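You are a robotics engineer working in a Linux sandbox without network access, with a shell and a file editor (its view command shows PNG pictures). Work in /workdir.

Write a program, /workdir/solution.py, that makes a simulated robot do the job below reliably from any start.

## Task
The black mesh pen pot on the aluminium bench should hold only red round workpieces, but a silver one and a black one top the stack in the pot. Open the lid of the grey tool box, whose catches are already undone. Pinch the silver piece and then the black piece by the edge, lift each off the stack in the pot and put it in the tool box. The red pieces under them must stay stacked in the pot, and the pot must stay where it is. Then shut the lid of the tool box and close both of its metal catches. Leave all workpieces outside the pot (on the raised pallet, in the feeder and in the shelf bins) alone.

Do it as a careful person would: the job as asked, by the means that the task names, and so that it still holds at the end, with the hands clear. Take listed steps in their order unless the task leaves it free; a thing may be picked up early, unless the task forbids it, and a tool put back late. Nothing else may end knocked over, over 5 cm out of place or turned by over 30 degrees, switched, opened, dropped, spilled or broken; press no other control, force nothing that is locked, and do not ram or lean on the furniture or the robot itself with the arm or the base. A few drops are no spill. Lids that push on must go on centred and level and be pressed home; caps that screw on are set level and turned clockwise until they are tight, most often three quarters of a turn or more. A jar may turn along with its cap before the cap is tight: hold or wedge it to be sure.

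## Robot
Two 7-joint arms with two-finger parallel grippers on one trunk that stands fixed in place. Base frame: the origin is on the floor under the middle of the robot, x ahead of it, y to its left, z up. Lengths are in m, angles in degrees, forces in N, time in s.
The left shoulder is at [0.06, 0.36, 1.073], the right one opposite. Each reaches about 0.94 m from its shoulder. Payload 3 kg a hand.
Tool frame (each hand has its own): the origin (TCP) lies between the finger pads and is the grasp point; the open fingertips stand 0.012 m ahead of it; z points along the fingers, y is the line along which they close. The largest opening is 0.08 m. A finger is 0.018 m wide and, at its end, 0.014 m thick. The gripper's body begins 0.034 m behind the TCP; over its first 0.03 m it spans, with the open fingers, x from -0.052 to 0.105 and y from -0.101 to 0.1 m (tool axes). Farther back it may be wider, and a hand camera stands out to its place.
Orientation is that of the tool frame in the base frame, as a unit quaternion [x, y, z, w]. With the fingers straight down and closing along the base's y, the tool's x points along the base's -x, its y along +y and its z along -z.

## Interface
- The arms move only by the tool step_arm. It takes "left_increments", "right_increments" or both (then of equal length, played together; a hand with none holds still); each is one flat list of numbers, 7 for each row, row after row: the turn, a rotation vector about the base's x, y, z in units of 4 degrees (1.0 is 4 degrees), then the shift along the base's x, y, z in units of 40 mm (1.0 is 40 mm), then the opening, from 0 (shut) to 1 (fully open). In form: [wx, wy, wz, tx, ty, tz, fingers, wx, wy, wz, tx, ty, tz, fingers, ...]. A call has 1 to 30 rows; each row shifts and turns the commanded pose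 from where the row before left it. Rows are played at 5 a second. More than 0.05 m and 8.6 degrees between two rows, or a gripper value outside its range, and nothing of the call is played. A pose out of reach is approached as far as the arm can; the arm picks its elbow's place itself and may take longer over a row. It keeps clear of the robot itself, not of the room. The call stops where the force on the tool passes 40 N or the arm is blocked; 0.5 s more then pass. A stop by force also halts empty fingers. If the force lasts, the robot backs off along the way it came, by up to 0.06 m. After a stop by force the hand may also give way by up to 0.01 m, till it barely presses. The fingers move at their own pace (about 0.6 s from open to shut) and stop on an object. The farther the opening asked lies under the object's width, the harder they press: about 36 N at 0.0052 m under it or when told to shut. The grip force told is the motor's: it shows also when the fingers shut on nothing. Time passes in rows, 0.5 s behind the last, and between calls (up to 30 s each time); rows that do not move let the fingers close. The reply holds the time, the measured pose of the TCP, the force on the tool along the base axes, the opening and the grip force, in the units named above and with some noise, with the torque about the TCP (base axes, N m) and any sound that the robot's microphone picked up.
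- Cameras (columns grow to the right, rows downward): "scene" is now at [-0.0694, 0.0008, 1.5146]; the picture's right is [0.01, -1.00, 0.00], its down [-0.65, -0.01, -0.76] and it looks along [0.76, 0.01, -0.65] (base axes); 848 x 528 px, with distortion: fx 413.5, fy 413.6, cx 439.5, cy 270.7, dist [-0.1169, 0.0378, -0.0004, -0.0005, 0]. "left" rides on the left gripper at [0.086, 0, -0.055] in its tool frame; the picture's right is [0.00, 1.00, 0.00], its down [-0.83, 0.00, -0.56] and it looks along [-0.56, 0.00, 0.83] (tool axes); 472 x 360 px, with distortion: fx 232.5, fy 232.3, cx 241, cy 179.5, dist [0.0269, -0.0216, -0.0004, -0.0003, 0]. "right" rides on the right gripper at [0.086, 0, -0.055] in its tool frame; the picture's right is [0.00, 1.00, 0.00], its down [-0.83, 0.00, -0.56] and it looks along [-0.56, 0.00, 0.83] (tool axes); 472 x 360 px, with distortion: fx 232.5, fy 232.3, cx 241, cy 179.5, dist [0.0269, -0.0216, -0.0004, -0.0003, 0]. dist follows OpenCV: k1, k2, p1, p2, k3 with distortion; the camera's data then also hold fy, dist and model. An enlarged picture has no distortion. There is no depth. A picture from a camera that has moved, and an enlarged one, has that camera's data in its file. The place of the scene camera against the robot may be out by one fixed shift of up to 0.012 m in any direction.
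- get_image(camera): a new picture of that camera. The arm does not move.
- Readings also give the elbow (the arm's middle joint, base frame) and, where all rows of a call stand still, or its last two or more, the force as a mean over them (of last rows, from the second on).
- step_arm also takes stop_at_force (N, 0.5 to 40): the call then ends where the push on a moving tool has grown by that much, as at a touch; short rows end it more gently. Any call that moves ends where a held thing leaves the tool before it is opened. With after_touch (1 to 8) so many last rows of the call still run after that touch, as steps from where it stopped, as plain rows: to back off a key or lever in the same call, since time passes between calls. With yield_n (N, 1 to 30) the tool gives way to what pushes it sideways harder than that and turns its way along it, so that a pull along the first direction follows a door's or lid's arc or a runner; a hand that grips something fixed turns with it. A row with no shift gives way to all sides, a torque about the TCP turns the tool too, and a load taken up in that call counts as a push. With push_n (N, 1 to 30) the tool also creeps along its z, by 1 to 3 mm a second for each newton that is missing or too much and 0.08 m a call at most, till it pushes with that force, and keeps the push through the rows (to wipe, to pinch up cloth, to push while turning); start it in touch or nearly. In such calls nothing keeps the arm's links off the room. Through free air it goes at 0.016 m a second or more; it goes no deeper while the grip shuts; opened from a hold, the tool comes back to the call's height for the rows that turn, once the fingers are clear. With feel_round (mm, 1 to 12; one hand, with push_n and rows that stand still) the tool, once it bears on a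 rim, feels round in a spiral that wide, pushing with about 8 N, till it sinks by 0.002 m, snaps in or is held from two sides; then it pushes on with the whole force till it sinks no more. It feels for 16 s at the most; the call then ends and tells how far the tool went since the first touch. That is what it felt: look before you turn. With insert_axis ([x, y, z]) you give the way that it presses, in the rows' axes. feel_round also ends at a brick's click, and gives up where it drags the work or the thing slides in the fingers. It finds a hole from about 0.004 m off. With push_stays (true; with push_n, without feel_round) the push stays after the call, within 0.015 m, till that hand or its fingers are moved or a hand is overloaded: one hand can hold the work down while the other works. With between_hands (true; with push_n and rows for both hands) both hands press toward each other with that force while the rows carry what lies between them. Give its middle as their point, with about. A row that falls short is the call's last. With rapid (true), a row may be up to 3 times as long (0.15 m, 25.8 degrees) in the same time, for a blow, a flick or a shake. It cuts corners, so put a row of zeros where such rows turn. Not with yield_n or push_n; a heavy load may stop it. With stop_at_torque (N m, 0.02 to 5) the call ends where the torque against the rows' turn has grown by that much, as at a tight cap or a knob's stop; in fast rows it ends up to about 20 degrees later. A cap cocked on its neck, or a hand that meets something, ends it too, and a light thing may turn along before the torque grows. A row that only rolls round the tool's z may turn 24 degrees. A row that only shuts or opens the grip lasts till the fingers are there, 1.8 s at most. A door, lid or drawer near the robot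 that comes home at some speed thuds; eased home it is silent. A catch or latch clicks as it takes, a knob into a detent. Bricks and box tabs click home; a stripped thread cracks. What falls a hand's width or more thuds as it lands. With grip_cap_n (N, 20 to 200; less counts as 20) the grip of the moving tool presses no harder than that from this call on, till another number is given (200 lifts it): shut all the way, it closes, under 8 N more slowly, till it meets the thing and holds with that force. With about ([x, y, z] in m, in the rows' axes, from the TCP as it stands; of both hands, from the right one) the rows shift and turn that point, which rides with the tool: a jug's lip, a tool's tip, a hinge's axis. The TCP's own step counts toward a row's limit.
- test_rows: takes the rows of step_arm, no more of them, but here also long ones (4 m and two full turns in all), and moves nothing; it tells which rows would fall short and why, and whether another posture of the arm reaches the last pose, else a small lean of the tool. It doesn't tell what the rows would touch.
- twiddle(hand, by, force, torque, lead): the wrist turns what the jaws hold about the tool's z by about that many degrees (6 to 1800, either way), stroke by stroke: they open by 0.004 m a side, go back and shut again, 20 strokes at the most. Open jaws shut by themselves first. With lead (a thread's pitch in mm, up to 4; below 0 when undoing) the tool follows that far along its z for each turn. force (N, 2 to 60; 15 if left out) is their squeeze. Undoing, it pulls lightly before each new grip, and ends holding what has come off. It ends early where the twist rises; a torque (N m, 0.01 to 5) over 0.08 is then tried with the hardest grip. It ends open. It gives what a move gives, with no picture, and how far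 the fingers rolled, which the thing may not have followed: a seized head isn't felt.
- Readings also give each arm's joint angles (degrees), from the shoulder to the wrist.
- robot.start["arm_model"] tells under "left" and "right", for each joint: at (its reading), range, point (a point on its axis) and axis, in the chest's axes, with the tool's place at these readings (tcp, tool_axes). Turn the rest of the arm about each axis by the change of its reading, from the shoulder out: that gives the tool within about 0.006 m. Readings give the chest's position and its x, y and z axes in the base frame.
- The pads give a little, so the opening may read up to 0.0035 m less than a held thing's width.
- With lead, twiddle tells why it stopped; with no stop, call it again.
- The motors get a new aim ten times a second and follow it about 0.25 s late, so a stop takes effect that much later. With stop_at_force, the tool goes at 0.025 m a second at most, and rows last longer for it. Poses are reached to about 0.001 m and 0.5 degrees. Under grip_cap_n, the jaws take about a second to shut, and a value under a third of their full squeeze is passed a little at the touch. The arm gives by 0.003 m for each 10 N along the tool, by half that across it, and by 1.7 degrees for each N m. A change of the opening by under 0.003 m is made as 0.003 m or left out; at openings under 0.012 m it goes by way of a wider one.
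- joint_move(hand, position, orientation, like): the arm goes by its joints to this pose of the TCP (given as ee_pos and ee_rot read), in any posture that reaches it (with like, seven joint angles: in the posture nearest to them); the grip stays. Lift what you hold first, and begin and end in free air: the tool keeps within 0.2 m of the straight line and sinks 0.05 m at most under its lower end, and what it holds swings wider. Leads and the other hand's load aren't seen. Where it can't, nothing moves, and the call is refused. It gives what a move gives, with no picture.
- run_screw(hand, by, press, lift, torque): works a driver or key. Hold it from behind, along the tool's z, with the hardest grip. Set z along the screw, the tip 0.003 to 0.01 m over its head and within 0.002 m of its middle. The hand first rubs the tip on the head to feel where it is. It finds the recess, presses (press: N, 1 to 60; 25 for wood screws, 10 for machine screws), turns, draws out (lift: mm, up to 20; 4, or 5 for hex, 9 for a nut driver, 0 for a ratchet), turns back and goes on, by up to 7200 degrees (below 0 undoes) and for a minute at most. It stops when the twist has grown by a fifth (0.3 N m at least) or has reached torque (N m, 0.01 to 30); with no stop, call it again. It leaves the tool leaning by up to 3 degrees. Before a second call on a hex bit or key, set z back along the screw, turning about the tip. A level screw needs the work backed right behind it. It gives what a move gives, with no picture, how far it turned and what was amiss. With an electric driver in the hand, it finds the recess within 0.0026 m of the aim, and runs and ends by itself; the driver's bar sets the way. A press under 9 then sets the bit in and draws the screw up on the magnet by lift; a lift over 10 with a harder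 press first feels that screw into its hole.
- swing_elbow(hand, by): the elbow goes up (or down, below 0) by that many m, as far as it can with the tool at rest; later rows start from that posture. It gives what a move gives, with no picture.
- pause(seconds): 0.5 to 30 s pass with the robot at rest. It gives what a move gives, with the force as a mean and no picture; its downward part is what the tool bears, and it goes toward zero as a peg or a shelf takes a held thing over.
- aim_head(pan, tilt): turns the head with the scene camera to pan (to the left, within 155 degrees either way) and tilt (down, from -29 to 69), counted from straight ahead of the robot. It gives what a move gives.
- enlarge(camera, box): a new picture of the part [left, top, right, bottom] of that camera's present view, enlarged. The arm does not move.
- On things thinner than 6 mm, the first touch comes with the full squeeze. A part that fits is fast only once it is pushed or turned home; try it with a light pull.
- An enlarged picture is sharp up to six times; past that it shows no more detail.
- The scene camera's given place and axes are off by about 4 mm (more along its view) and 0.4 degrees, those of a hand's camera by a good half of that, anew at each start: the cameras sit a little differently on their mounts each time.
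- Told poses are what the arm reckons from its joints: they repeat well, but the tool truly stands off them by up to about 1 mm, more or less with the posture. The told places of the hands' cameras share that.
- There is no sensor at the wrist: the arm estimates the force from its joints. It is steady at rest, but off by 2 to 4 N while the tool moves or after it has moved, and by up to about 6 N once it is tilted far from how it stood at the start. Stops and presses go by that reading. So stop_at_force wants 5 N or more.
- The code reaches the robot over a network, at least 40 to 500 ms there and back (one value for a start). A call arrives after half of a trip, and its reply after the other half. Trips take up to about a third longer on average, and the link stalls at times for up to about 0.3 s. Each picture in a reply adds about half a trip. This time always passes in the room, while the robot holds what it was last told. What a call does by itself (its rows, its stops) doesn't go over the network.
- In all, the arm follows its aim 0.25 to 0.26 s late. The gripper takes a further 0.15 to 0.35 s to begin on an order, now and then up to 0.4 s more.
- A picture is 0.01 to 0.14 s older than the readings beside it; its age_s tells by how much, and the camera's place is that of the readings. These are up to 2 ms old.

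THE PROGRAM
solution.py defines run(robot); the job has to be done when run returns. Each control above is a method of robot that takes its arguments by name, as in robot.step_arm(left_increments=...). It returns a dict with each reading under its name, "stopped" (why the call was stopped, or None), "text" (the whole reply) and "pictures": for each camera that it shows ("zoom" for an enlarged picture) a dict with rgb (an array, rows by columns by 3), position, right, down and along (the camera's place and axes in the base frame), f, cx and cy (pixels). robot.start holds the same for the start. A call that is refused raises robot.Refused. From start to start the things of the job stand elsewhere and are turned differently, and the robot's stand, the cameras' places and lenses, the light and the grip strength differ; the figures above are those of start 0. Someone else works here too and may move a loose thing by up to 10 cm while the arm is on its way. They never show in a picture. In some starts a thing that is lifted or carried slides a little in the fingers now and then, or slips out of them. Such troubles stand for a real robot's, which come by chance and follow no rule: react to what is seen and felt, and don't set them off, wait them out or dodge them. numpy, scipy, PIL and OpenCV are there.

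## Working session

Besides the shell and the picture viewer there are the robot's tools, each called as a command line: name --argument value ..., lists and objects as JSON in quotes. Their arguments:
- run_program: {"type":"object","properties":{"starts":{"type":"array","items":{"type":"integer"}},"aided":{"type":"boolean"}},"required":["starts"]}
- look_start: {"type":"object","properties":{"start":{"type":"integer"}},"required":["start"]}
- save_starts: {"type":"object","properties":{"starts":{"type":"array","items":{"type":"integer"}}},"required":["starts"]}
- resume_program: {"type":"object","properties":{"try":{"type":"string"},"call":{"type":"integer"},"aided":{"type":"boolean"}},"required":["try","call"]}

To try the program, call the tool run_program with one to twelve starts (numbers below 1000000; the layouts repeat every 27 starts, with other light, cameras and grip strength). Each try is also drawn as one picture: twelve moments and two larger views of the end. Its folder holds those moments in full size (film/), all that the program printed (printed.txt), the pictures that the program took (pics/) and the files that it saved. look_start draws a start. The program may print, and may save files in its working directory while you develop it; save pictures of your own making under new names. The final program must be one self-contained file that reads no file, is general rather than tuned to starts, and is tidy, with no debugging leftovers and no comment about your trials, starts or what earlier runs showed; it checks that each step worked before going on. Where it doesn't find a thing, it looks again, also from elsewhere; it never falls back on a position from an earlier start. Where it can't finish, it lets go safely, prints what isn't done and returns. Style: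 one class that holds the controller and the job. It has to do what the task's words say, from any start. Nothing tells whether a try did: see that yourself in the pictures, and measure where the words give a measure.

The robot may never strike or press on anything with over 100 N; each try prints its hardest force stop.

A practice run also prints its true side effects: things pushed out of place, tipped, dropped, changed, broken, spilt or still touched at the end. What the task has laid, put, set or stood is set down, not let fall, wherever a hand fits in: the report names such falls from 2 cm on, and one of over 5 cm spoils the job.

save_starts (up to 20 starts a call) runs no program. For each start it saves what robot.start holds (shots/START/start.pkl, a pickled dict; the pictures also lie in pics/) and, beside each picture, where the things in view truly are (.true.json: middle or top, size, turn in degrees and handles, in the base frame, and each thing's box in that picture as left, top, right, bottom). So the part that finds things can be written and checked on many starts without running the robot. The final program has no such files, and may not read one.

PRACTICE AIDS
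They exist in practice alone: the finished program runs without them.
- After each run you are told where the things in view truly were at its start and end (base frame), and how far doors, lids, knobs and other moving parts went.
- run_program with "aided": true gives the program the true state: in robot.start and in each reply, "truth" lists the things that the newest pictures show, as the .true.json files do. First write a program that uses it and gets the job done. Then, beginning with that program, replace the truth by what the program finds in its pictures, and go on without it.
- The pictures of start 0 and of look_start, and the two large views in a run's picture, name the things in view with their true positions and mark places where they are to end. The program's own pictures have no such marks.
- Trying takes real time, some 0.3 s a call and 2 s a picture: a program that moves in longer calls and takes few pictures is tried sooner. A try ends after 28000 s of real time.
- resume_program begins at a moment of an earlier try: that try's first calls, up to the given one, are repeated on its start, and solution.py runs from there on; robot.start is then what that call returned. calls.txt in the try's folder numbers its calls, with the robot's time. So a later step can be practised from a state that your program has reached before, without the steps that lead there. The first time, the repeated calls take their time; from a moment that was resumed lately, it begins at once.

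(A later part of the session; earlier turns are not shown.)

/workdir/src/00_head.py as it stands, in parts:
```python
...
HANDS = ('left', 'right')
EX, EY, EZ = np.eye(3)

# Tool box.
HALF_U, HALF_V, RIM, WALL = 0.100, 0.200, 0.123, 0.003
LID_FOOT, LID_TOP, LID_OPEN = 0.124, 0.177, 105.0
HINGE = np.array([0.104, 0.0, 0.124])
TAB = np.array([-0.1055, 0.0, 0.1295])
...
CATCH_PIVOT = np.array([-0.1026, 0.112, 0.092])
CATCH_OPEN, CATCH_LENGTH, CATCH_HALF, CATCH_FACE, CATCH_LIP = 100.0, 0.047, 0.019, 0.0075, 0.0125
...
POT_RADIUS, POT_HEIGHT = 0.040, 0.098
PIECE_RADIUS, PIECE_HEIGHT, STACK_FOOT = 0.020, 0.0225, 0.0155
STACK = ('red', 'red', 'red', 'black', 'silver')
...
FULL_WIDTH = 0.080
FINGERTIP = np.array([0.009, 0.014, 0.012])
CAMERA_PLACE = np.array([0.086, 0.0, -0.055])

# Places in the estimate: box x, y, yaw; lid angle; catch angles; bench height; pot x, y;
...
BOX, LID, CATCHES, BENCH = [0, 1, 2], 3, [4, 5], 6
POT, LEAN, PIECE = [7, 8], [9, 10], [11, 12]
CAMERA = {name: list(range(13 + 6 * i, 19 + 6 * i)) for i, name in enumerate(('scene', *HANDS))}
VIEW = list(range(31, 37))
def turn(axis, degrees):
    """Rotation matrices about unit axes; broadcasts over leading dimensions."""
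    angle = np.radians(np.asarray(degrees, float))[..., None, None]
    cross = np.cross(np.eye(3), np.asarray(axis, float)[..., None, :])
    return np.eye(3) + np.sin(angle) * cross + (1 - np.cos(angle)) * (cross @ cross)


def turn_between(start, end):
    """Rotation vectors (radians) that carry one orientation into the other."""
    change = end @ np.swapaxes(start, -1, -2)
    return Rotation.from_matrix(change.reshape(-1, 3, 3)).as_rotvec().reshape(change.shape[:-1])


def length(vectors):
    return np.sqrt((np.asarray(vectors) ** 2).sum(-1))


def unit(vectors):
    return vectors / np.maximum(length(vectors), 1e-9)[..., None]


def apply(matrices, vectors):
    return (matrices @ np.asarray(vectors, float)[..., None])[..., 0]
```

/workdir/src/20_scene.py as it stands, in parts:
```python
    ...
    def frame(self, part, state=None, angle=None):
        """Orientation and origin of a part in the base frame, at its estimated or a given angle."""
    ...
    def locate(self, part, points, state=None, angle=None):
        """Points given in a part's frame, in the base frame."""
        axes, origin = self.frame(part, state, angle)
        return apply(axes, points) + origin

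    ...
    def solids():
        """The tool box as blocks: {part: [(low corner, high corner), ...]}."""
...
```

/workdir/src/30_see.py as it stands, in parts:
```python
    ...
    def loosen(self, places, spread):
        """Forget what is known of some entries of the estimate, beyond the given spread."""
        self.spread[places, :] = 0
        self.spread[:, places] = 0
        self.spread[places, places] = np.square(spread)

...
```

View /workdir/v/m.png

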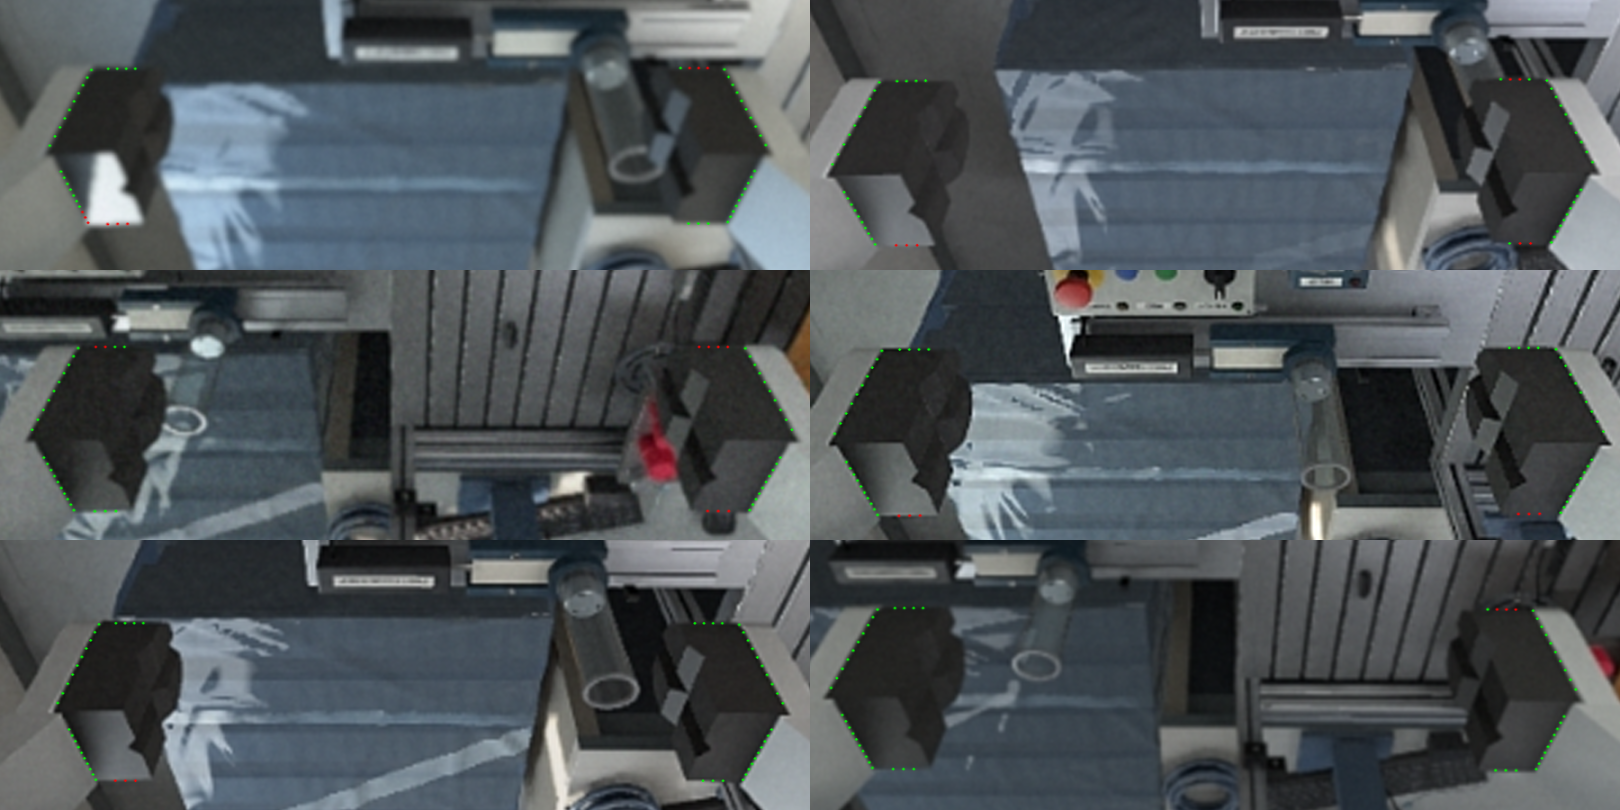

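```bash
cd /workdir; cat > src/10_init.py <<'E'
class Job:
    """The controller of both arms, and the job that it does."""

    class Trouble(Exception):
        """A step did not go as planned."""

    def __init__(self, robot):
        self.robot = robot
        self.reading = robot.start
        self.arms = {hand: self.read_arm(hand) for hand in HANDS}
        self.aim = {hand: self.pose(hand) for hand in HANDS}
        self.opening = dict.fromkeys(HANDS, FULL_WIDTH)
        self.held = dict.fromkeys(HANDS)
        self.state = np.zeros(VIEW[-1] + 1)
        self.spread = np.eye(len(self.state)) * 1e-8
        self.state[BENCH] = BENCH_HEIGHT
        self.state[CATCHES] = CATCH_OPEN
        self.loosen([BENCH], 0.003)
        self.loosen(CAMERA['scene'], [0.007] * 3 + [0.4] * 3)
        for hand in HANDS:
            self.loosen(CAMERA[hand], [0.002, 0.002, 0.003] + [0.25] * 3)
        self.box_found = self.pot_found = False
        self.stacked = len(STACK)
        self.stowed = {}
        self.rest = {hand: self.rest_posture(hand) for hand in HANDS}

E
cat > src/40_arm.py <<'E'
    # ------------------------------------------------------------------ the arms' geometry

    def read_arm(self, hand):
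        model = self.reading['arm_model'][hand]
        chest, origin = np.array(self.reading['chest axes']), np.array(self.reading['chest position'])
        low, high = np.array(model['range'], float).T
        low[3] = max(low[3], ELBOW_STRETCHED)
        return Record(at=np.array(model['at']), low=low, high=high, side=1 if hand == 'left' else -1,
                      points=np.array(model['point']) @ chest + origin, axes=unit(np.array(model['axis']) @ chest),
                      tcp=np.array(model['tcp']) @ chest + origin,
                      tool=Rotation.from_matrix((np.array(model['tool_axes']) @ chest).T).as_matrix())

    def pose(self, hand):
        return np.array(self.reading[hand + '_ee_pos']), Rotation.from_quat(self.reading[hand + '_ee_rot']).as_matrix()

    def joints(self, hand):
        return np.array(self.reading[hand + '_joint angles'], float)

    def chain(self, hand, joints):
        """TCP, tool axes, and the point and axis of each joint; broadcasts over postures."""
        arm = self.arms[hand]
        rotation, shift = np.broadcast_to(np.eye(3), joints.shape[:-1] + (3, 3)), 0
        points, axes = [], []
        for j in range(7):
            points.append(rotation @ arm.points[j] + shift)
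            axes.append(rotation @ arm.axes[j])
            rotation = rotation @ turn(arm.axes[j], joints[..., j] - arm.at[j])
            shift = points[-1] - rotation @ arm.points[j]
        return rotation @ arm.tcp + shift, rotation @ arm.tool, np.stack(points, -2), np.stack(axes, -2)

    def reach(self, hand, joints, point, axes, steps, relax=False):
        """Postures that reach tool poses with the least joint motion, and by how much they miss.

        With `relax`, spare freedom is used to get away from the ends of the joints."""
        arm = self.arms[hand]
        for step in range(steps + 1):
            tcp, tool, points, joint_axes = self.chain(hand, joints)
            error = np.concatenate([point - tcp, 0.3 * turn_between(tool, axes)], -1)
            if step == steps:
                return joints, length(error)
            rates = np.concatenate([np.cross(joint_axes, tcp[..., None, :] - points), 0.3 * joint_axes], -1)
            jacobian = np.swapaxes(rates, -1, -2)
            drift = np.zeros_like(joints)
            if relax and step < steps - 4:
                drift = 0.008 * (np.maximum(arm.low + 35 - joints, 0) - np.maximum(joints - arm.high + 35, 0))
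            wanted = (error - apply(jacobian, drift))[..., None]
            change = np.degrees(drift + (rates @ np.linalg.solve(jacobian @ rates + 2e-4 * np.eye(6), wanted))[..., 0])
            change *= 20 / np.maximum(np.abs(change).max(-1, keepdims=True), 20)
            joints = np.clip(joints + change, arm.low, arm.high)

    def postures(self, hand, points, axes):
        """Several elbow-up postures for each tool pose, in a new first dimension."""
        arm = self.arms[hand]
        wrist = points - 0.2 * axes[..., 2] - arm.points[1]
        bearing = np.degrees(np.arctan2(wrist[..., 1], wrist[..., 0])) * np.sign(arm.axes[0, 2])
        seeds = np.array([(0, 0, 0, 110, 0, 70, 0), (45, 25, -45, 110, 0, 70, 0), (-45, 25, 45, 110, 0, 70, 0),
                          (70, -25, -70, 110, 0, 70, 0), (-70, -25, 70, 110, 0, 70, 0)], float)
        joints = seeds[:, None] + bearing[:, None] * np.eye(7)[0]
        _, tool, _, joint_axes = self.chain(hand, joints)
        upright = Rotation.from_rotvec(np.cross(tool[..., 2], axes[..., 2]).reshape(-1, 3)).as_matrix()
        tool = upright.reshape(tool.shape) @ tool
        roll = np.arctan2((tool[..., 1] * axes[..., 0]).sum(-1), (tool[..., 0] * axes[..., 0]).sum(-1))
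        roll = np.degrees(roll) * np.sign(arm.axes[6] @ arm.tool[:, 2])
        middle = (arm.low[6] + arm.high[6]) / 2
        joints[..., 6] = (roll - middle + 180) % 360 - 180 + middle
        return self.reach(hand, np.clip(joints, arm.low, arm.high), points, axes, 22, relax=True)

    def rest_posture(self, hand):
        """Out of the way at its own side, with the hand's camera on the bench in front."""
        side = self.arms[hand].side
        axes = turn(EZ, -55 * side) @ turn(EY, -8) @ DOWN
        return self.postures(hand, (REST_POINT * [1, side, 1])[None], axes[None])[0][0, 0]

    @staticmethod
    def finger_balls(point, axes, opening):
        shape = np.array([(0, side * (opening / 2 + y), z, 0.0105) for side in (-1, 1)
                          for y, z in ((0.006, 0.003), (0.012, -0.012), (0.017, -0.027))])
        return place_balls(shape, point, axes)

    def arm_balls(self, hand, points, axes):
        """The links from the base to the wrist as balls (x, y, z, radius)."""
        shoulder, upper, elbow, wrist = (points[..., j, :] for j in (1, 2, 3, 4))
        forearm = axes[..., 4, :] * np.sign((axes[..., 4, :] * (wrist - elbow)).sum(-1))[..., None]
        plate = -self.arms[hand].side * axes[..., 5, :]
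        balls = [(shoulder - 0.25 * EZ, 0.09), (shoulder - 0.13 * EZ, 0.075), ((shoulder + upper) / 2, 0.07), (upper, 0.065)]
        balls += [(joint + side * 0.055 * axes[..., j, :], 0.07) for joint, j in ((shoulder, 1), (elbow, 3)) for side in (-1, 1)]
        balls += [(wrist - back * forearm + out * plate, radius) for back, out, radius in
                  ((0.36, 0, 0.066), (0.29, 0, 0.066), (0.22, 0.015, 0.066), (0.16, 0.065, 0.042), (0.11, 0.08, 0.038),
                   (0.06, 0.085, 0.04), (0, 0.075, 0.06), (0, 0.03, 0.058), (0, -0.005, 0.056))]
        return np.stack([np.concatenate([centre, np.full(centre.shape[:-1] + (1,), radius)], -1)
                         for centre, radius in balls], -2)

    def own_balls(self, hand, camera=None):
        """An arm as it stands; for its own camera, only the fingers and what they hold."""
        point, axes = self.pose(hand)
        balls = [self.finger_balls(point, axes, self.reading[hand + '_width'])]
        if self.held[hand] is not None:
            balls.append(np.append(point + axes @ self.held[hand], 0.023)[None])
        if camera != hand:
            balls += [place_balls(HAND_BALLS, point, axes), self.arm_balls(hand, *self.chain(hand, self.joints(hand))[2:])]
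        return np.vstack(balls)

    def stack_top(self):
        return STACK_FOOT + self.stacked * PIECE_HEIGHT

    def gap(self, balls, lid=None, ignore=()):
        """Least distance from a set of balls to the things of the job and the bench."""
        centres = balls[..., :3]
        nearest = np.full(centres.shape[:-1], 1.0) if 'bench' in ignore else centres[..., 2] - self.state[BENCH]
        for part, blocks in self.solids().items() if self.box_found and 'box' not in ignore else ():
            axes, origin = self.frame(part, angle=lid if part == 'lid' else None)
            local = (centres - origin[..., None, :]) @ axes
            for low, high in blocks:
                x, y, z = (np.maximum(np.maximum(low[k] - local[..., k], local[..., k] - high[k]), 0) for k in range(3))
                nearest = np.minimum(nearest, np.sqrt(x * x + y * y + z * z))
        columns = [(self.locate('body', place), PIECE_RADIUS + 0.008, 2 * PIECE_HEIGHT) for place in self.stowed.values()]
        if self.pot_found and 'pot' not in ignore:
            columns += [(self.frame('pot')[1], POT_RADIUS, POT_HEIGHT), (self.frame('stack')[1], PIECE_RADIUS, self.stack_top())]
        for foot, radius, height in columns:
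            nearest = np.minimum(nearest, np.hypot(np.maximum(length(centres[..., :2] - foot[:2]) - radius, 0),
                                                   np.maximum(centres[..., 2] - self.state[BENCH] - height, 0)))
        return (nearest - balls[..., 3]).min(-1)

    def robot_gap(self, hand, balls, other_joints=None):
        """Least distance from a set of balls to the other arm and the head's mast."""
        other = HANDS[hand == 'left']
        tcp, tool, points, axes = self.chain(other, self.rest[other] if other_joints is None else other_joints)
        others = np.vstack([self.arm_balls(other, points, axes), place_balls(HAND_HULL, tcp, tool), MAST_BALLS])
        nearest = 1.0
        for ball in others:
            nearest = np.minimum(nearest, length(balls[..., :3] - ball[:3]) - ball[3])
        return (nearest - balls[..., 3]).min(-1)

    def lowness(self, balls):
        """How far a set of balls dips towards whatever else stands on the bench round the box."""
        axes, origin = self.frame('body')
        local = (balls[..., :3] - origin) @ axes
        away = length(np.maximum(np.abs(local[..., :2]) - [HALF_U, HALF_V], 0)) + balls[..., 3]
        return np.maximum(np.minimum(away - 0.04, CLUTTER_HEIGHT) - local[..., 2] + balls[..., 3], 0).max(-1)

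    # ------------------------------------------------------------------ planning

    def choose(self, route, choices, hands=HANDS):
        """Rank the ways `route(*choice)` of doing a step, each with an arm and its posture."""
        ways = [route(*choice) for choice in choices]
        first = ways[0]
        points, axes = np.array([way.points for way in ways]), np.array([way.axes for way in ways])
        hand_balls = place_balls(HAND_BALLS, points, axes)
        gaps = np.minimum(self.gap(hand_balls, first.lid),
                          self.gap(self.finger_balls(points, axes, first.opening), first.lid, first.touches)).min(1)
        costs = np.array([way.cost for way in ways]) + 4 * shortfall(gaps, 0.022)
        costs += 25 * self.lowness(hand_balls).max(1)
        free = np.flatnonzero(gaps > 0.003)
        if not len(free):
            return []
        points, axes, plans = points[free], axes[free], []
        for hand in hands:
            arm = self.arms[hand]
            middle = len(first.points) // 2
            joints, miss = self.postures(hand, points[:, middle], axes[:, middle])
            seed, way = np.nonzero(miss < 0.002)
            if not len(way):
                continue
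            path = np.repeat(joints[seed, way][:, None], len(first.points), 1)
            miss = np.zeros(path.shape[:2])
            for k in [*range(middle - 1, -1, -1), *range(middle + 1, len(first.points))]:
                path[:, k], miss[:, k] = self.reach(hand, path[:, k + np.sign(middle - k)], points[way, k], axes[way, k], 3)
            margin = np.minimum(path - arm.low, arm.high - path).min((1, 2))
            good = (miss.max(1) < 0.001) & (margin > 3)
            path, margin, way = path[good], margin[good], way[good]
            if not len(way):
                continue
            tcp, tool, joint_points, joint_axes = self.chain(hand, path)
            links = self.arm_balls(hand, joint_points, joint_axes)[..., 2:, :]
            link_gaps = self.gap(links, first.lid).min(1)
            own_gaps = self.robot_gap(hand, np.concatenate([links, place_balls(HAND_HULL, tcp, tool)], -2)[:, ::2]).min(1)
            total = (costs[free[way]] + 3 * shortfall(margin, 22) + 4 * shortfall(link_gaps, 0.06)
                     + 4 * shortfall(own_gaps, 0.08) + 25 * self.lowness(links[..., 2:, :]).max(1)
                     + 0.002 * np.abs(path[:, 0] - self.joints(hand)).sum(1)
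                     + 0.002 * np.abs(np.diff(path, axis=1)).sum((1, 2)))
            plans += [Record(hand=hand, choice=choices[free[way[i]]], path=path[i], cost=total[i])
                      for i in np.flatnonzero((link_gaps > 0.012) & (own_gaps > 0.02))]
        return sorted(plans, key=lambda plan: plan.cost)

    def posture_gap(self, hand, joints):
        """Least distance of the whole arm from everything, in each of the postures."""
        tcp, tool, points, axes = self.chain(hand, joints)
        links = self.arm_balls(hand, points, axes)[..., 2:, :]
        balls = [links, place_balls(HAND_BALLS, tcp, tool), self.finger_balls(tcp, tool, self.opening[hand])]
        if self.held[hand] is not None:
            balls.append(place_balls(np.append(self.held[hand], 0.024)[None], tcp, tool))
        hull = np.concatenate([links, place_balls(HAND_HULL, tcp, tool)], -2)
        return np.minimum(self.gap(np.concatenate(balls, -2)),
                          self.robot_gap(hand, hull, self.joints(HANDS[hand == 'left'])))

    def find_path(self, hand, goal):
        """Postures that lead from where the arm is to a goal posture, through free air."""
        start = self.joints(hand)
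        ends = np.array([start, goal])
        end_gaps = self.posture_gap(hand, ends)
        nodes = [start, goal, self.rest[hand]]
        seeds = np.array([start, (start + goal) / 2, goal])
        tcp, tool = self.chain(hand, seeds)[:2]
        inward = unit((self.arms[hand].points[1] - tcp) * [1, 1, 0])
        for up, back in ((0.05, 0), (0.12, 0), (0.2, 0.03), (0.3, 0.08), (0.06, 0.1), (0.15, 0.15), (0.4, 0.2)):
            target = tcp + back * inward
            target[:, 2] = np.minimum(target[:, 2] + up, np.maximum(target[:, 2], REST_POINT[2]))
            nodes += list(self.reach(hand, seeds, target, tool, 8)[0])
        nodes = np.array(nodes)
        nodes = nodes[(np.arange(len(nodes)) < 2) | (self.posture_gap(hand, nodes) > 0.01)]
        places = self.chain(hand, nodes)[0]
        costs = 0.15 + length(places[:, None] - places) + 0.003 * length(nodes[:, None] - nodes)
        checked = set()
        while True:
            totals, before = dijkstra(costs, indices=0, return_predecessors=True)
            if totals[1] > 500:
                raise self.Trouble('no free path for the arm')
            path = [1]
            while path[0] != 0:
                path.insert(0, before[path[0]])
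            legs = set(zip(path, path[1:])) - checked
            if not legs:
                return nodes[path]
            for a, b in legs:
                between = np.linspace(nodes[a], nodes[b], 8 + int(np.abs(nodes[a] - nodes[b]).max() / 2))
                from_ends = length(self.chain(hand, between)[0][:, None] - places[:2])
                wanted = np.minimum((end_gaps - 0.002 + 0.25 * from_ends).min(1), 0.05)
                gaps = self.posture_gap(hand, between)
                lack = (wanted - gaps).max()
                costs[a, b] += 1000 if gaps.min() < min(0.008, end_gaps.min() - 0.002) else 100 * max(lack, 0)
                checked.add((a, b))

E
cat > src/50_routes.py <<'E'
    # ------------------------------------------------------------------ routes of the tool

    def make_route(self, part, points, axes, opening, touches, cost, lid=None):
        """A route given in a part's frame, in the base frame."""
        points = self.locate(part, np.array(points))
        axes = np.broadcast_to(self.frame(part)[0] @ axes, (len(points), 3, 3))
        return Record(points=points, axes=axes, opening=opening, touches=touches, cost=cost, lid=lid)

    def lid_route(self, end, roll, lean_shut, lean_open, standoff):
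        """Pinch the lid's tab by its ends and swing it to an angle; the tab turns between the pads."""
        angles = np.linspace(self.state[LID], end, 11)
        leans = lean_shut + (lean_open - lean_shut) * angles / LID_OPEN
        swing, axes = turn(EY, angles), turn(EY, -leans) @ DOWN
        points = HINGE + apply(swing, TAB - HINGE) - apply(axes, (-0.006, 0, 0.009))
        tips = points[:, None] + apply(axes[:, None], np.linspace(FINGERTIP * [-1, 0, 1], FINGERTIP * [1, 0, 1], 10))
        tips = (tips - HINGE) @ swing + HINGE
        too_deep = np.where(tips[..., 2] > LID_FOOT, tips[..., 0] + HALF_U + 0.0005, 0).max(1)
        points -= np.maximum(too_deep, 0)[:, None] * swing[..., 0]
        points = [points[0] - standoff * axes[0, :, 2], *points, points[-1] - 0.035 * axes[-1, :, 2]]
        keep = [0, *range(len(angles)), -1]
        cost = ((lean_shut - 38) / 25) ** 2 + (max(lean_open + 15, 0) / 25) ** 2 + 0.3 * (roll != 0) + 15 * (0.07 - standoff)
        return self.make_route('body', points, axes[keep] @ turn(EZ, roll), FULL_WIDTH, ('box',), cost, angles[keep])

    def catch_route(self, catch, roll, lean, side_lean, offset):
        """Bring the shut fingers under a catch's lip and tip the catch up till it snaps over."""
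        axes = turn(EX, side_lean) @ turn(EY, -lean) @ DOWN @ turn(EZ, roll)
        corners = apply(axes, FINGERTIP * np.array([(-1, -1, 1), (-1, 1, 1), (1, -1, 1), (1, 1, 1)]))
        facing = unit(np.cross(axes[:, 2], EY))
        leading = np.exp((corners @ facing - (corners @ facing).max()) / 0.0007)
        contact = leading @ corners / leading.sum() - 0.010 * axes[:, 2]
        swing = turn(-EY, np.linspace(CATCH_OPEN, 2, 8))
        points = apply(swing, (-CATCH_LIP, offset, CATCH_LENGTH - 0.001)) - contact
        too_deep = ((points[:, None] + corners) @ swing)[..., 0].max(1) + CATCH_FACE
        points -= np.maximum(too_deep, 0)[:, None] * swing[..., 0]
        under = points[0] - 0.016 * EZ
        points = [under - 0.085 * axes[:, 2], under - 0.04 * axes[:, 2], under, *points,
                  points[-1] - 0.025 * EX - 0.035 * axes[:, 2]]
        pivot = CATCH_PIVOT * [1, 1 if catch == CATCHES[0] else -1, 1]
        cost = ((lean - 38) / 13) ** 2 + (side_lean / 35) ** 2 + 0.4 * abs(np.sin(np.radians(roll))) + 40 * abs(offset)
        return self.make_route('body', points + pivot, axes, 0.0, ('box',), cost)

    def pick_route(self, part, top, depth, yaw, lean):
        """Come down on a piece whose top is at a height, till the fingertips are `depth` under it."""
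        axes = turn(EZ, yaw) @ turn(EY, -lean) @ DOWN
        shift = np.clip(lean / 15, -1, 1) * 0.005
        corner = FINGERTIP * [np.sign(lean), 0, 1]
        grip = -(axes @ (shift, 0, FINGERTIP[2])) * [1, 1, 0] + (top - depth - (axes @ corner)[2]) * EZ
        way_out = unit(EZ - axes[:, 2])
        points = [grip + 0.07 * way_out, grip + 0.03 * way_out, grip, grip + 0.025 * EZ, grip + 0.06 * way_out]
        return self.make_route(part, points, axes, 0.056, ('pot', 'bench'), (lean / 14) ** 2)

    def stow_route(self, held, upright, u, v, yaw, lean):
        """Set a piece on the box's floor; `held` is its middle and `upright` its axis, in the tool frame."""
        axes = turn(EZ, yaw) @ turn(EY, -lean) @ DOWN
        tilt = np.arccos(min(abs((axes @ upright)[2]), 1))
        middle = np.array([u, v, WALL + PIECE_HEIGHT / 2 * np.cos(tilt) + PIECE_RADIUS * np.sin(tilt)])
        point = middle - axes @ held
        points = [point + height * EZ for height in (0.15, 0.10, 0.06, 0.025, 0)]
        route = self.make_route('body', points, axes, 0.056, ('box', 'bench'), (np.degrees(tilt) / 12) ** 2)
        route.middle = middle
        return route

    def lid_plans(self, end):
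        choices = list(itertools.product([end], (0, 180), (22, 28, 34, 41, 50), (-50, -35, -20, -5, 8, 18), (0.07, 0.04)))
        return self.choose(self.lid_route, choices)

    def catch_plans(self, catch):
        choices = list(itertools.product([catch], (0, 180, 90, -90, 35, -35, 145, -145), (27, 34, 41, 50),
                                         range(-48, 49, 16), (0,)))
        return self.choose(self.catch_route, choices)

    def pick_plans(self, part, top, depth):
        choices = list(itertools.product([part], [top], [depth], range(0, 360, 15), (0, -8, 8, -16, 16, -24, 24, -32, 32)))
        return self.choose(self.pick_route, choices)

    def stow_plans(self, hand, upright):
        choices = [(self.held[hand], upright, u * np.cos(np.radians(yaw)), v, yaw, lean) for u, v, yaw, lean in
                   itertools.product((0.012, 0.027, 0.042), (-0.07, -0.04, 0.04, 0.07), (0, 180), range(-24, 25, 8))]
        return self.choose(self.stow_route, choices, [hand])

E
python3 - <<'E'
s=open('/workdir/src/00_head.py').read()
s=s.replace('''# Tool box.
''','''# The bench, and how high the other things near the job stand on it.
BENCH_HEIGHT, CLUTTER_HEIGHT = 0.78, 0.10

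# Tool box.
''')
s=s.replace('''CAMERA_PLACE = np.array([0.086, 0.0, -0.055])
''','''DOWN = np.diag([-1.0, 1.0, -1.0])
HAND_BALLS = np.array(
    [(0, y, z, r) for y in np.linspace(-0.08, 0.08, 8) for z, r in ((-0.057, 0.023), (-0.085, 0.026))]
    + [(x, y, -0.044, 0.011) for x in (-0.011, 0.011) for y in np.linspace(-0.092, 0.092, 11)]
    + [(0, y, z, 0.018) for y in (-0.088, 0.088) for z in (-0.07, -0.105)]
    + [(-0.038, y, z, 0.016) for y in (-0.007, 0.007) for z in (-0.052, -0.069)]
    + [(0.088, 0, -0.064, 0.023), (0.062, 0, -0.079, 0.013), (0.04, 0, -0.088, 0.013)]
    + [(x, y * side, -0.128, r) for x, y, r in ((-0.03, 0.03, 0.033), (-0.048, 0.052, 0.027)) for side in (-1, 1)]
    + [(0, 0, -0.125, 0.047), (0, 0, -0.16, 0.047), (0, 0, -0.2, 0.055), (0, 0, -0.245, 0.055)])
HAND_HULL = np.array([(0, -0.06, -0.075, 0.055), (0, 0.06, -0.075, 0.055), (0, 0, -0.01, 0.05),
                      (0.08, 0, -0.07, 0.035), (0, 0, -0.14, 0.07), (0, 0, -0.23, 0.06)])

# Trunk and arms.
MAST_BALLS = np.array([(-0.12, 0, z, 0.09) for z in np.arange(0.8, 1.6, 0.12)])
REST_POINT = np.array([0.33, 0.46, 1.30])
ELBOW_STRETCHED = 36.0
''')
s+='''def place_balls(shape, point, axes):
    """Balls (x, y, z, radius) that are given in the tool frame, at one or many tool poses."""
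    centres = shape[:, :3] @ np.swapaxes(axes, -1, -2) + point[..., None, :]
    return np.concatenate([centres, np.broadcast_to(shape[:, 3:], centres.shape[:-1] + (1,))], -1)


def shortfall(value, enough):
    """A cost that grows from 0 to 1 as a value falls from enough to nothing."""
    return np.maximum(1 - value / enough, 0) ** 2


'''
open('/workdir/src/00_head.py','w').write(s)
E
cat > plandev.py <<'E'
import pickle,json,time,sys,glob
src=''.join(open(f).read() for f in sorted(glob.glob('src/[0-9]*.py')))
exec(src)
def truth(s):
    th={}
    for c in ['scene','left','right']:
        for t in json.load(open(f'shots/{s}/pics/000_{c}.true.json'))['things']: th[t['name']]=t
    a=np.array(th['tool box lid']['pivot'])-th['tool box lid']['handles'][0]; yaw=np.degrees(np.arctan2(a[1],a[0]))
    return np.array([*th['tool box lid']['centre'][:2],yaw]),np.array(th['round workpiece']['centre'][:2])
def setq(j,h,q):
    j.reading[h+'_joint angles']=q; p,R=j.chain(h,q)[:2]; j.reading[h+'_ee_pos']=p; j.reading[h+'_ee_rot']=Rotation.from_matrix(R).as_quat()
def trial(s,box=None,pot=None,quiet=False):
    d=pickle.load(open(f'shots/{s}/start.pkl','rb')); j=Job(Record(start=d)); tb,tp=truth(s)
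    j.state[BOX]=tb if box is None else box; j.state[POT]=tp if pot is None else pot; j.box_found=j.pot_found=True
    for h in HANDS: setq(j,h,j.rest[h])
    out=[];t=time.time();worst=[0]
    def go(name,plans,route,skip):
        if not plans: out.append(name+' NONE'); worst[0]=99; return None
        p=plans[0]; o=HANDS[p.hand=='left']; n=0
        try:
            if abs(j.joints(o)-j.rest[o]).max()>1: j.find_path(o,j.rest[o]); setq(j,o,j.rest[o])
            n=len(j.find_path(p.hand,p.path[0]))-1
        except Job.Trouble: n='NOPATH'; worst[0]=99
        setq(j,p.hand,p.path[-1]); worst[0]=max(worst[0],p.cost)
        out.append(f"{name} {p.hand[0].upper()} {p.cost:.1f} ({','.join('%g'%round(c,3) for c in p.choice[skip:])}) {n}"); return p
    go('open',j.lid_plans(104),j.lid_route,1); j.state[LID]=105
    for name,depth in(('s',0.018),('b',0.0065)):
        p=go('pick',j.pick_plans('stack',j.stack_top(),depth),j.pick_route,3)
        if p is None: continue
        r=j.pick_route(*p.choice); h=p.hand; j.held[h]=(j.locate('stack',(j.stack_top()-PIECE_HEIGHT/2)*EZ)-r.points[2])@r.axes[2]; j.stacked-=1
        p=go('stow',j.stow_plans(h,EZ@r.axes[2]),j.stow_route,2); j.held[h]=None
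        if p: j.stowed[name]=j.stow_route(*p.choice).middle; setq(j,h,p.path[0])
    go('shut',j.lid_plans(0),j.lid_route,1); j.state[LID]=0
    for c in CATCHES: go('catch',j.catch_plans(c),j.catch_route,1); j.state[c]=0
    if not quiet: print(s,'%.0fs'%(time.time()-t),' | '.join(out),flush=True)
    return worst[0],out
if __name__=='__main__':
    for s in map(int,sys.argv[1:] or range(27)): trial(s)
E
export OMP_NUM_THREADS=1; python3 plandev.py 0 1 2 3 & python3 plandev.py 26 15 7 8 > /tmp/b; wait; cat /tmp/b
```

```text
0 5s open R 2.4 (0,41,-5,0.07) 1 | pick L 1.2 (120,0) 1 | stow L 2.7 (-0.042,0.07,180,8) 3 | pick L 1.0 (120,0) 3 | stow L 1.9 (0.027,0.07,0,0) 3 | shut R 2.3 (0,41,-5,0.07) 1 | catch R 4.4 (0,34,16,0) 1 | catch R 2.9 (0,41,0,0) 2
1 5s open L 2.1 (180,34,-5,0.07) 2 | pick L 0.5 (210,0) 2 | stow L 2.0 (-0.042,0.07,180,8) 3 | pick L 0.3 (210,0) 3 | stow L 1.0 (-0.027,-0.04,180,0) 3 | shut L 2.3 (180,34,-5,0.04) 2 | catch L 3.6 (-145,34,0,0) 1 | catch L 10.0 (-145,50,-48,0) 2
2 3s open R 1.8 (0,41,-20,0.07) 1 | pick NONE | pick NONE | shut R 1.4 (0,41,-20,0.07) 1 | catch R 2.7 (0,41,0,0) 1 | catch R 2.8 (0,41,0,0) 1
3 4s open R 1.6 (180,34,-5,0.07) 2 | pick L 4.4 (330,24) 1 | stow L 1.5 (-0.042,-0.07,180,16) 2 | pick L 4.3 (150,-24) 2 | stow L 3.4 (-0.027,0.04,180,-8) 2 | shut R 1.6 (180,41,-5,0.07) 1 | catch R 2.6 (180,50,0,0) 2 | catch R 2.7 (180,50,0,0) 1
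26 4s open L 3.0 (0,34,-5,0.07) 1 | pick L 0.4 (315,0) 2 | stow L 2.0 (0.042,0.04,0,8) 2 | pick L 0.2 (300,0) 2 | stow L 0.9 (0.027,-0.07,0,0) 2 | shut R 2.2 (180,28,-20,0.07) 1 | catch L 5.6 (-35,27,-16,0) 1 | catch L 4.4 (-35,34,-16,0) 2
15 4s open R 1.6 (180,34,-5,0.07) 1 | pick L 6.4 (315,24) 1 | stow NONE | pick L 5.1 (315,24) 1 | stow L 11.0 (-0.012,0.07,180,-8) 4 | shut R 1.7 (0,41,-20,0.07) 1 | catch R 2.7 (0,41,0,0) 1 | catch R 3.5 (0,34,-16,0) 1
7 4s open R 2.1 (180,28,-20,0.07) 2 | pick L 0.4 (270,0) 1 | stow L 2.1 (0.042,0.04,0,8) 2 | pick L 0.3 (285,0) 2 | stow L 1.1 (0.027,-0.07,0,0) 2 | shut R 1.3 (180,34,-20,0.07) 1 | catch L 3.4 (180,50,-16,0) 1 | catch L 4.5 (-145,41,0,0) 2
8 5s open R 1.6 (180,34,-5,0.07) 2 | pick L 0.4 (255,0) 1 | stow L 2.7 (-0.042,0.04,180,8) 2 | pick L 0.4 (75,0) 2 | stow L 1.4 (-0.027,-0.07,180,0) 2 | shut R 1.4 (180,34,-5,0.07) 1 | catch L 3.5 (180,50,16,0) 1 | catch L 3.0 (180,50,-16,0) 1
```

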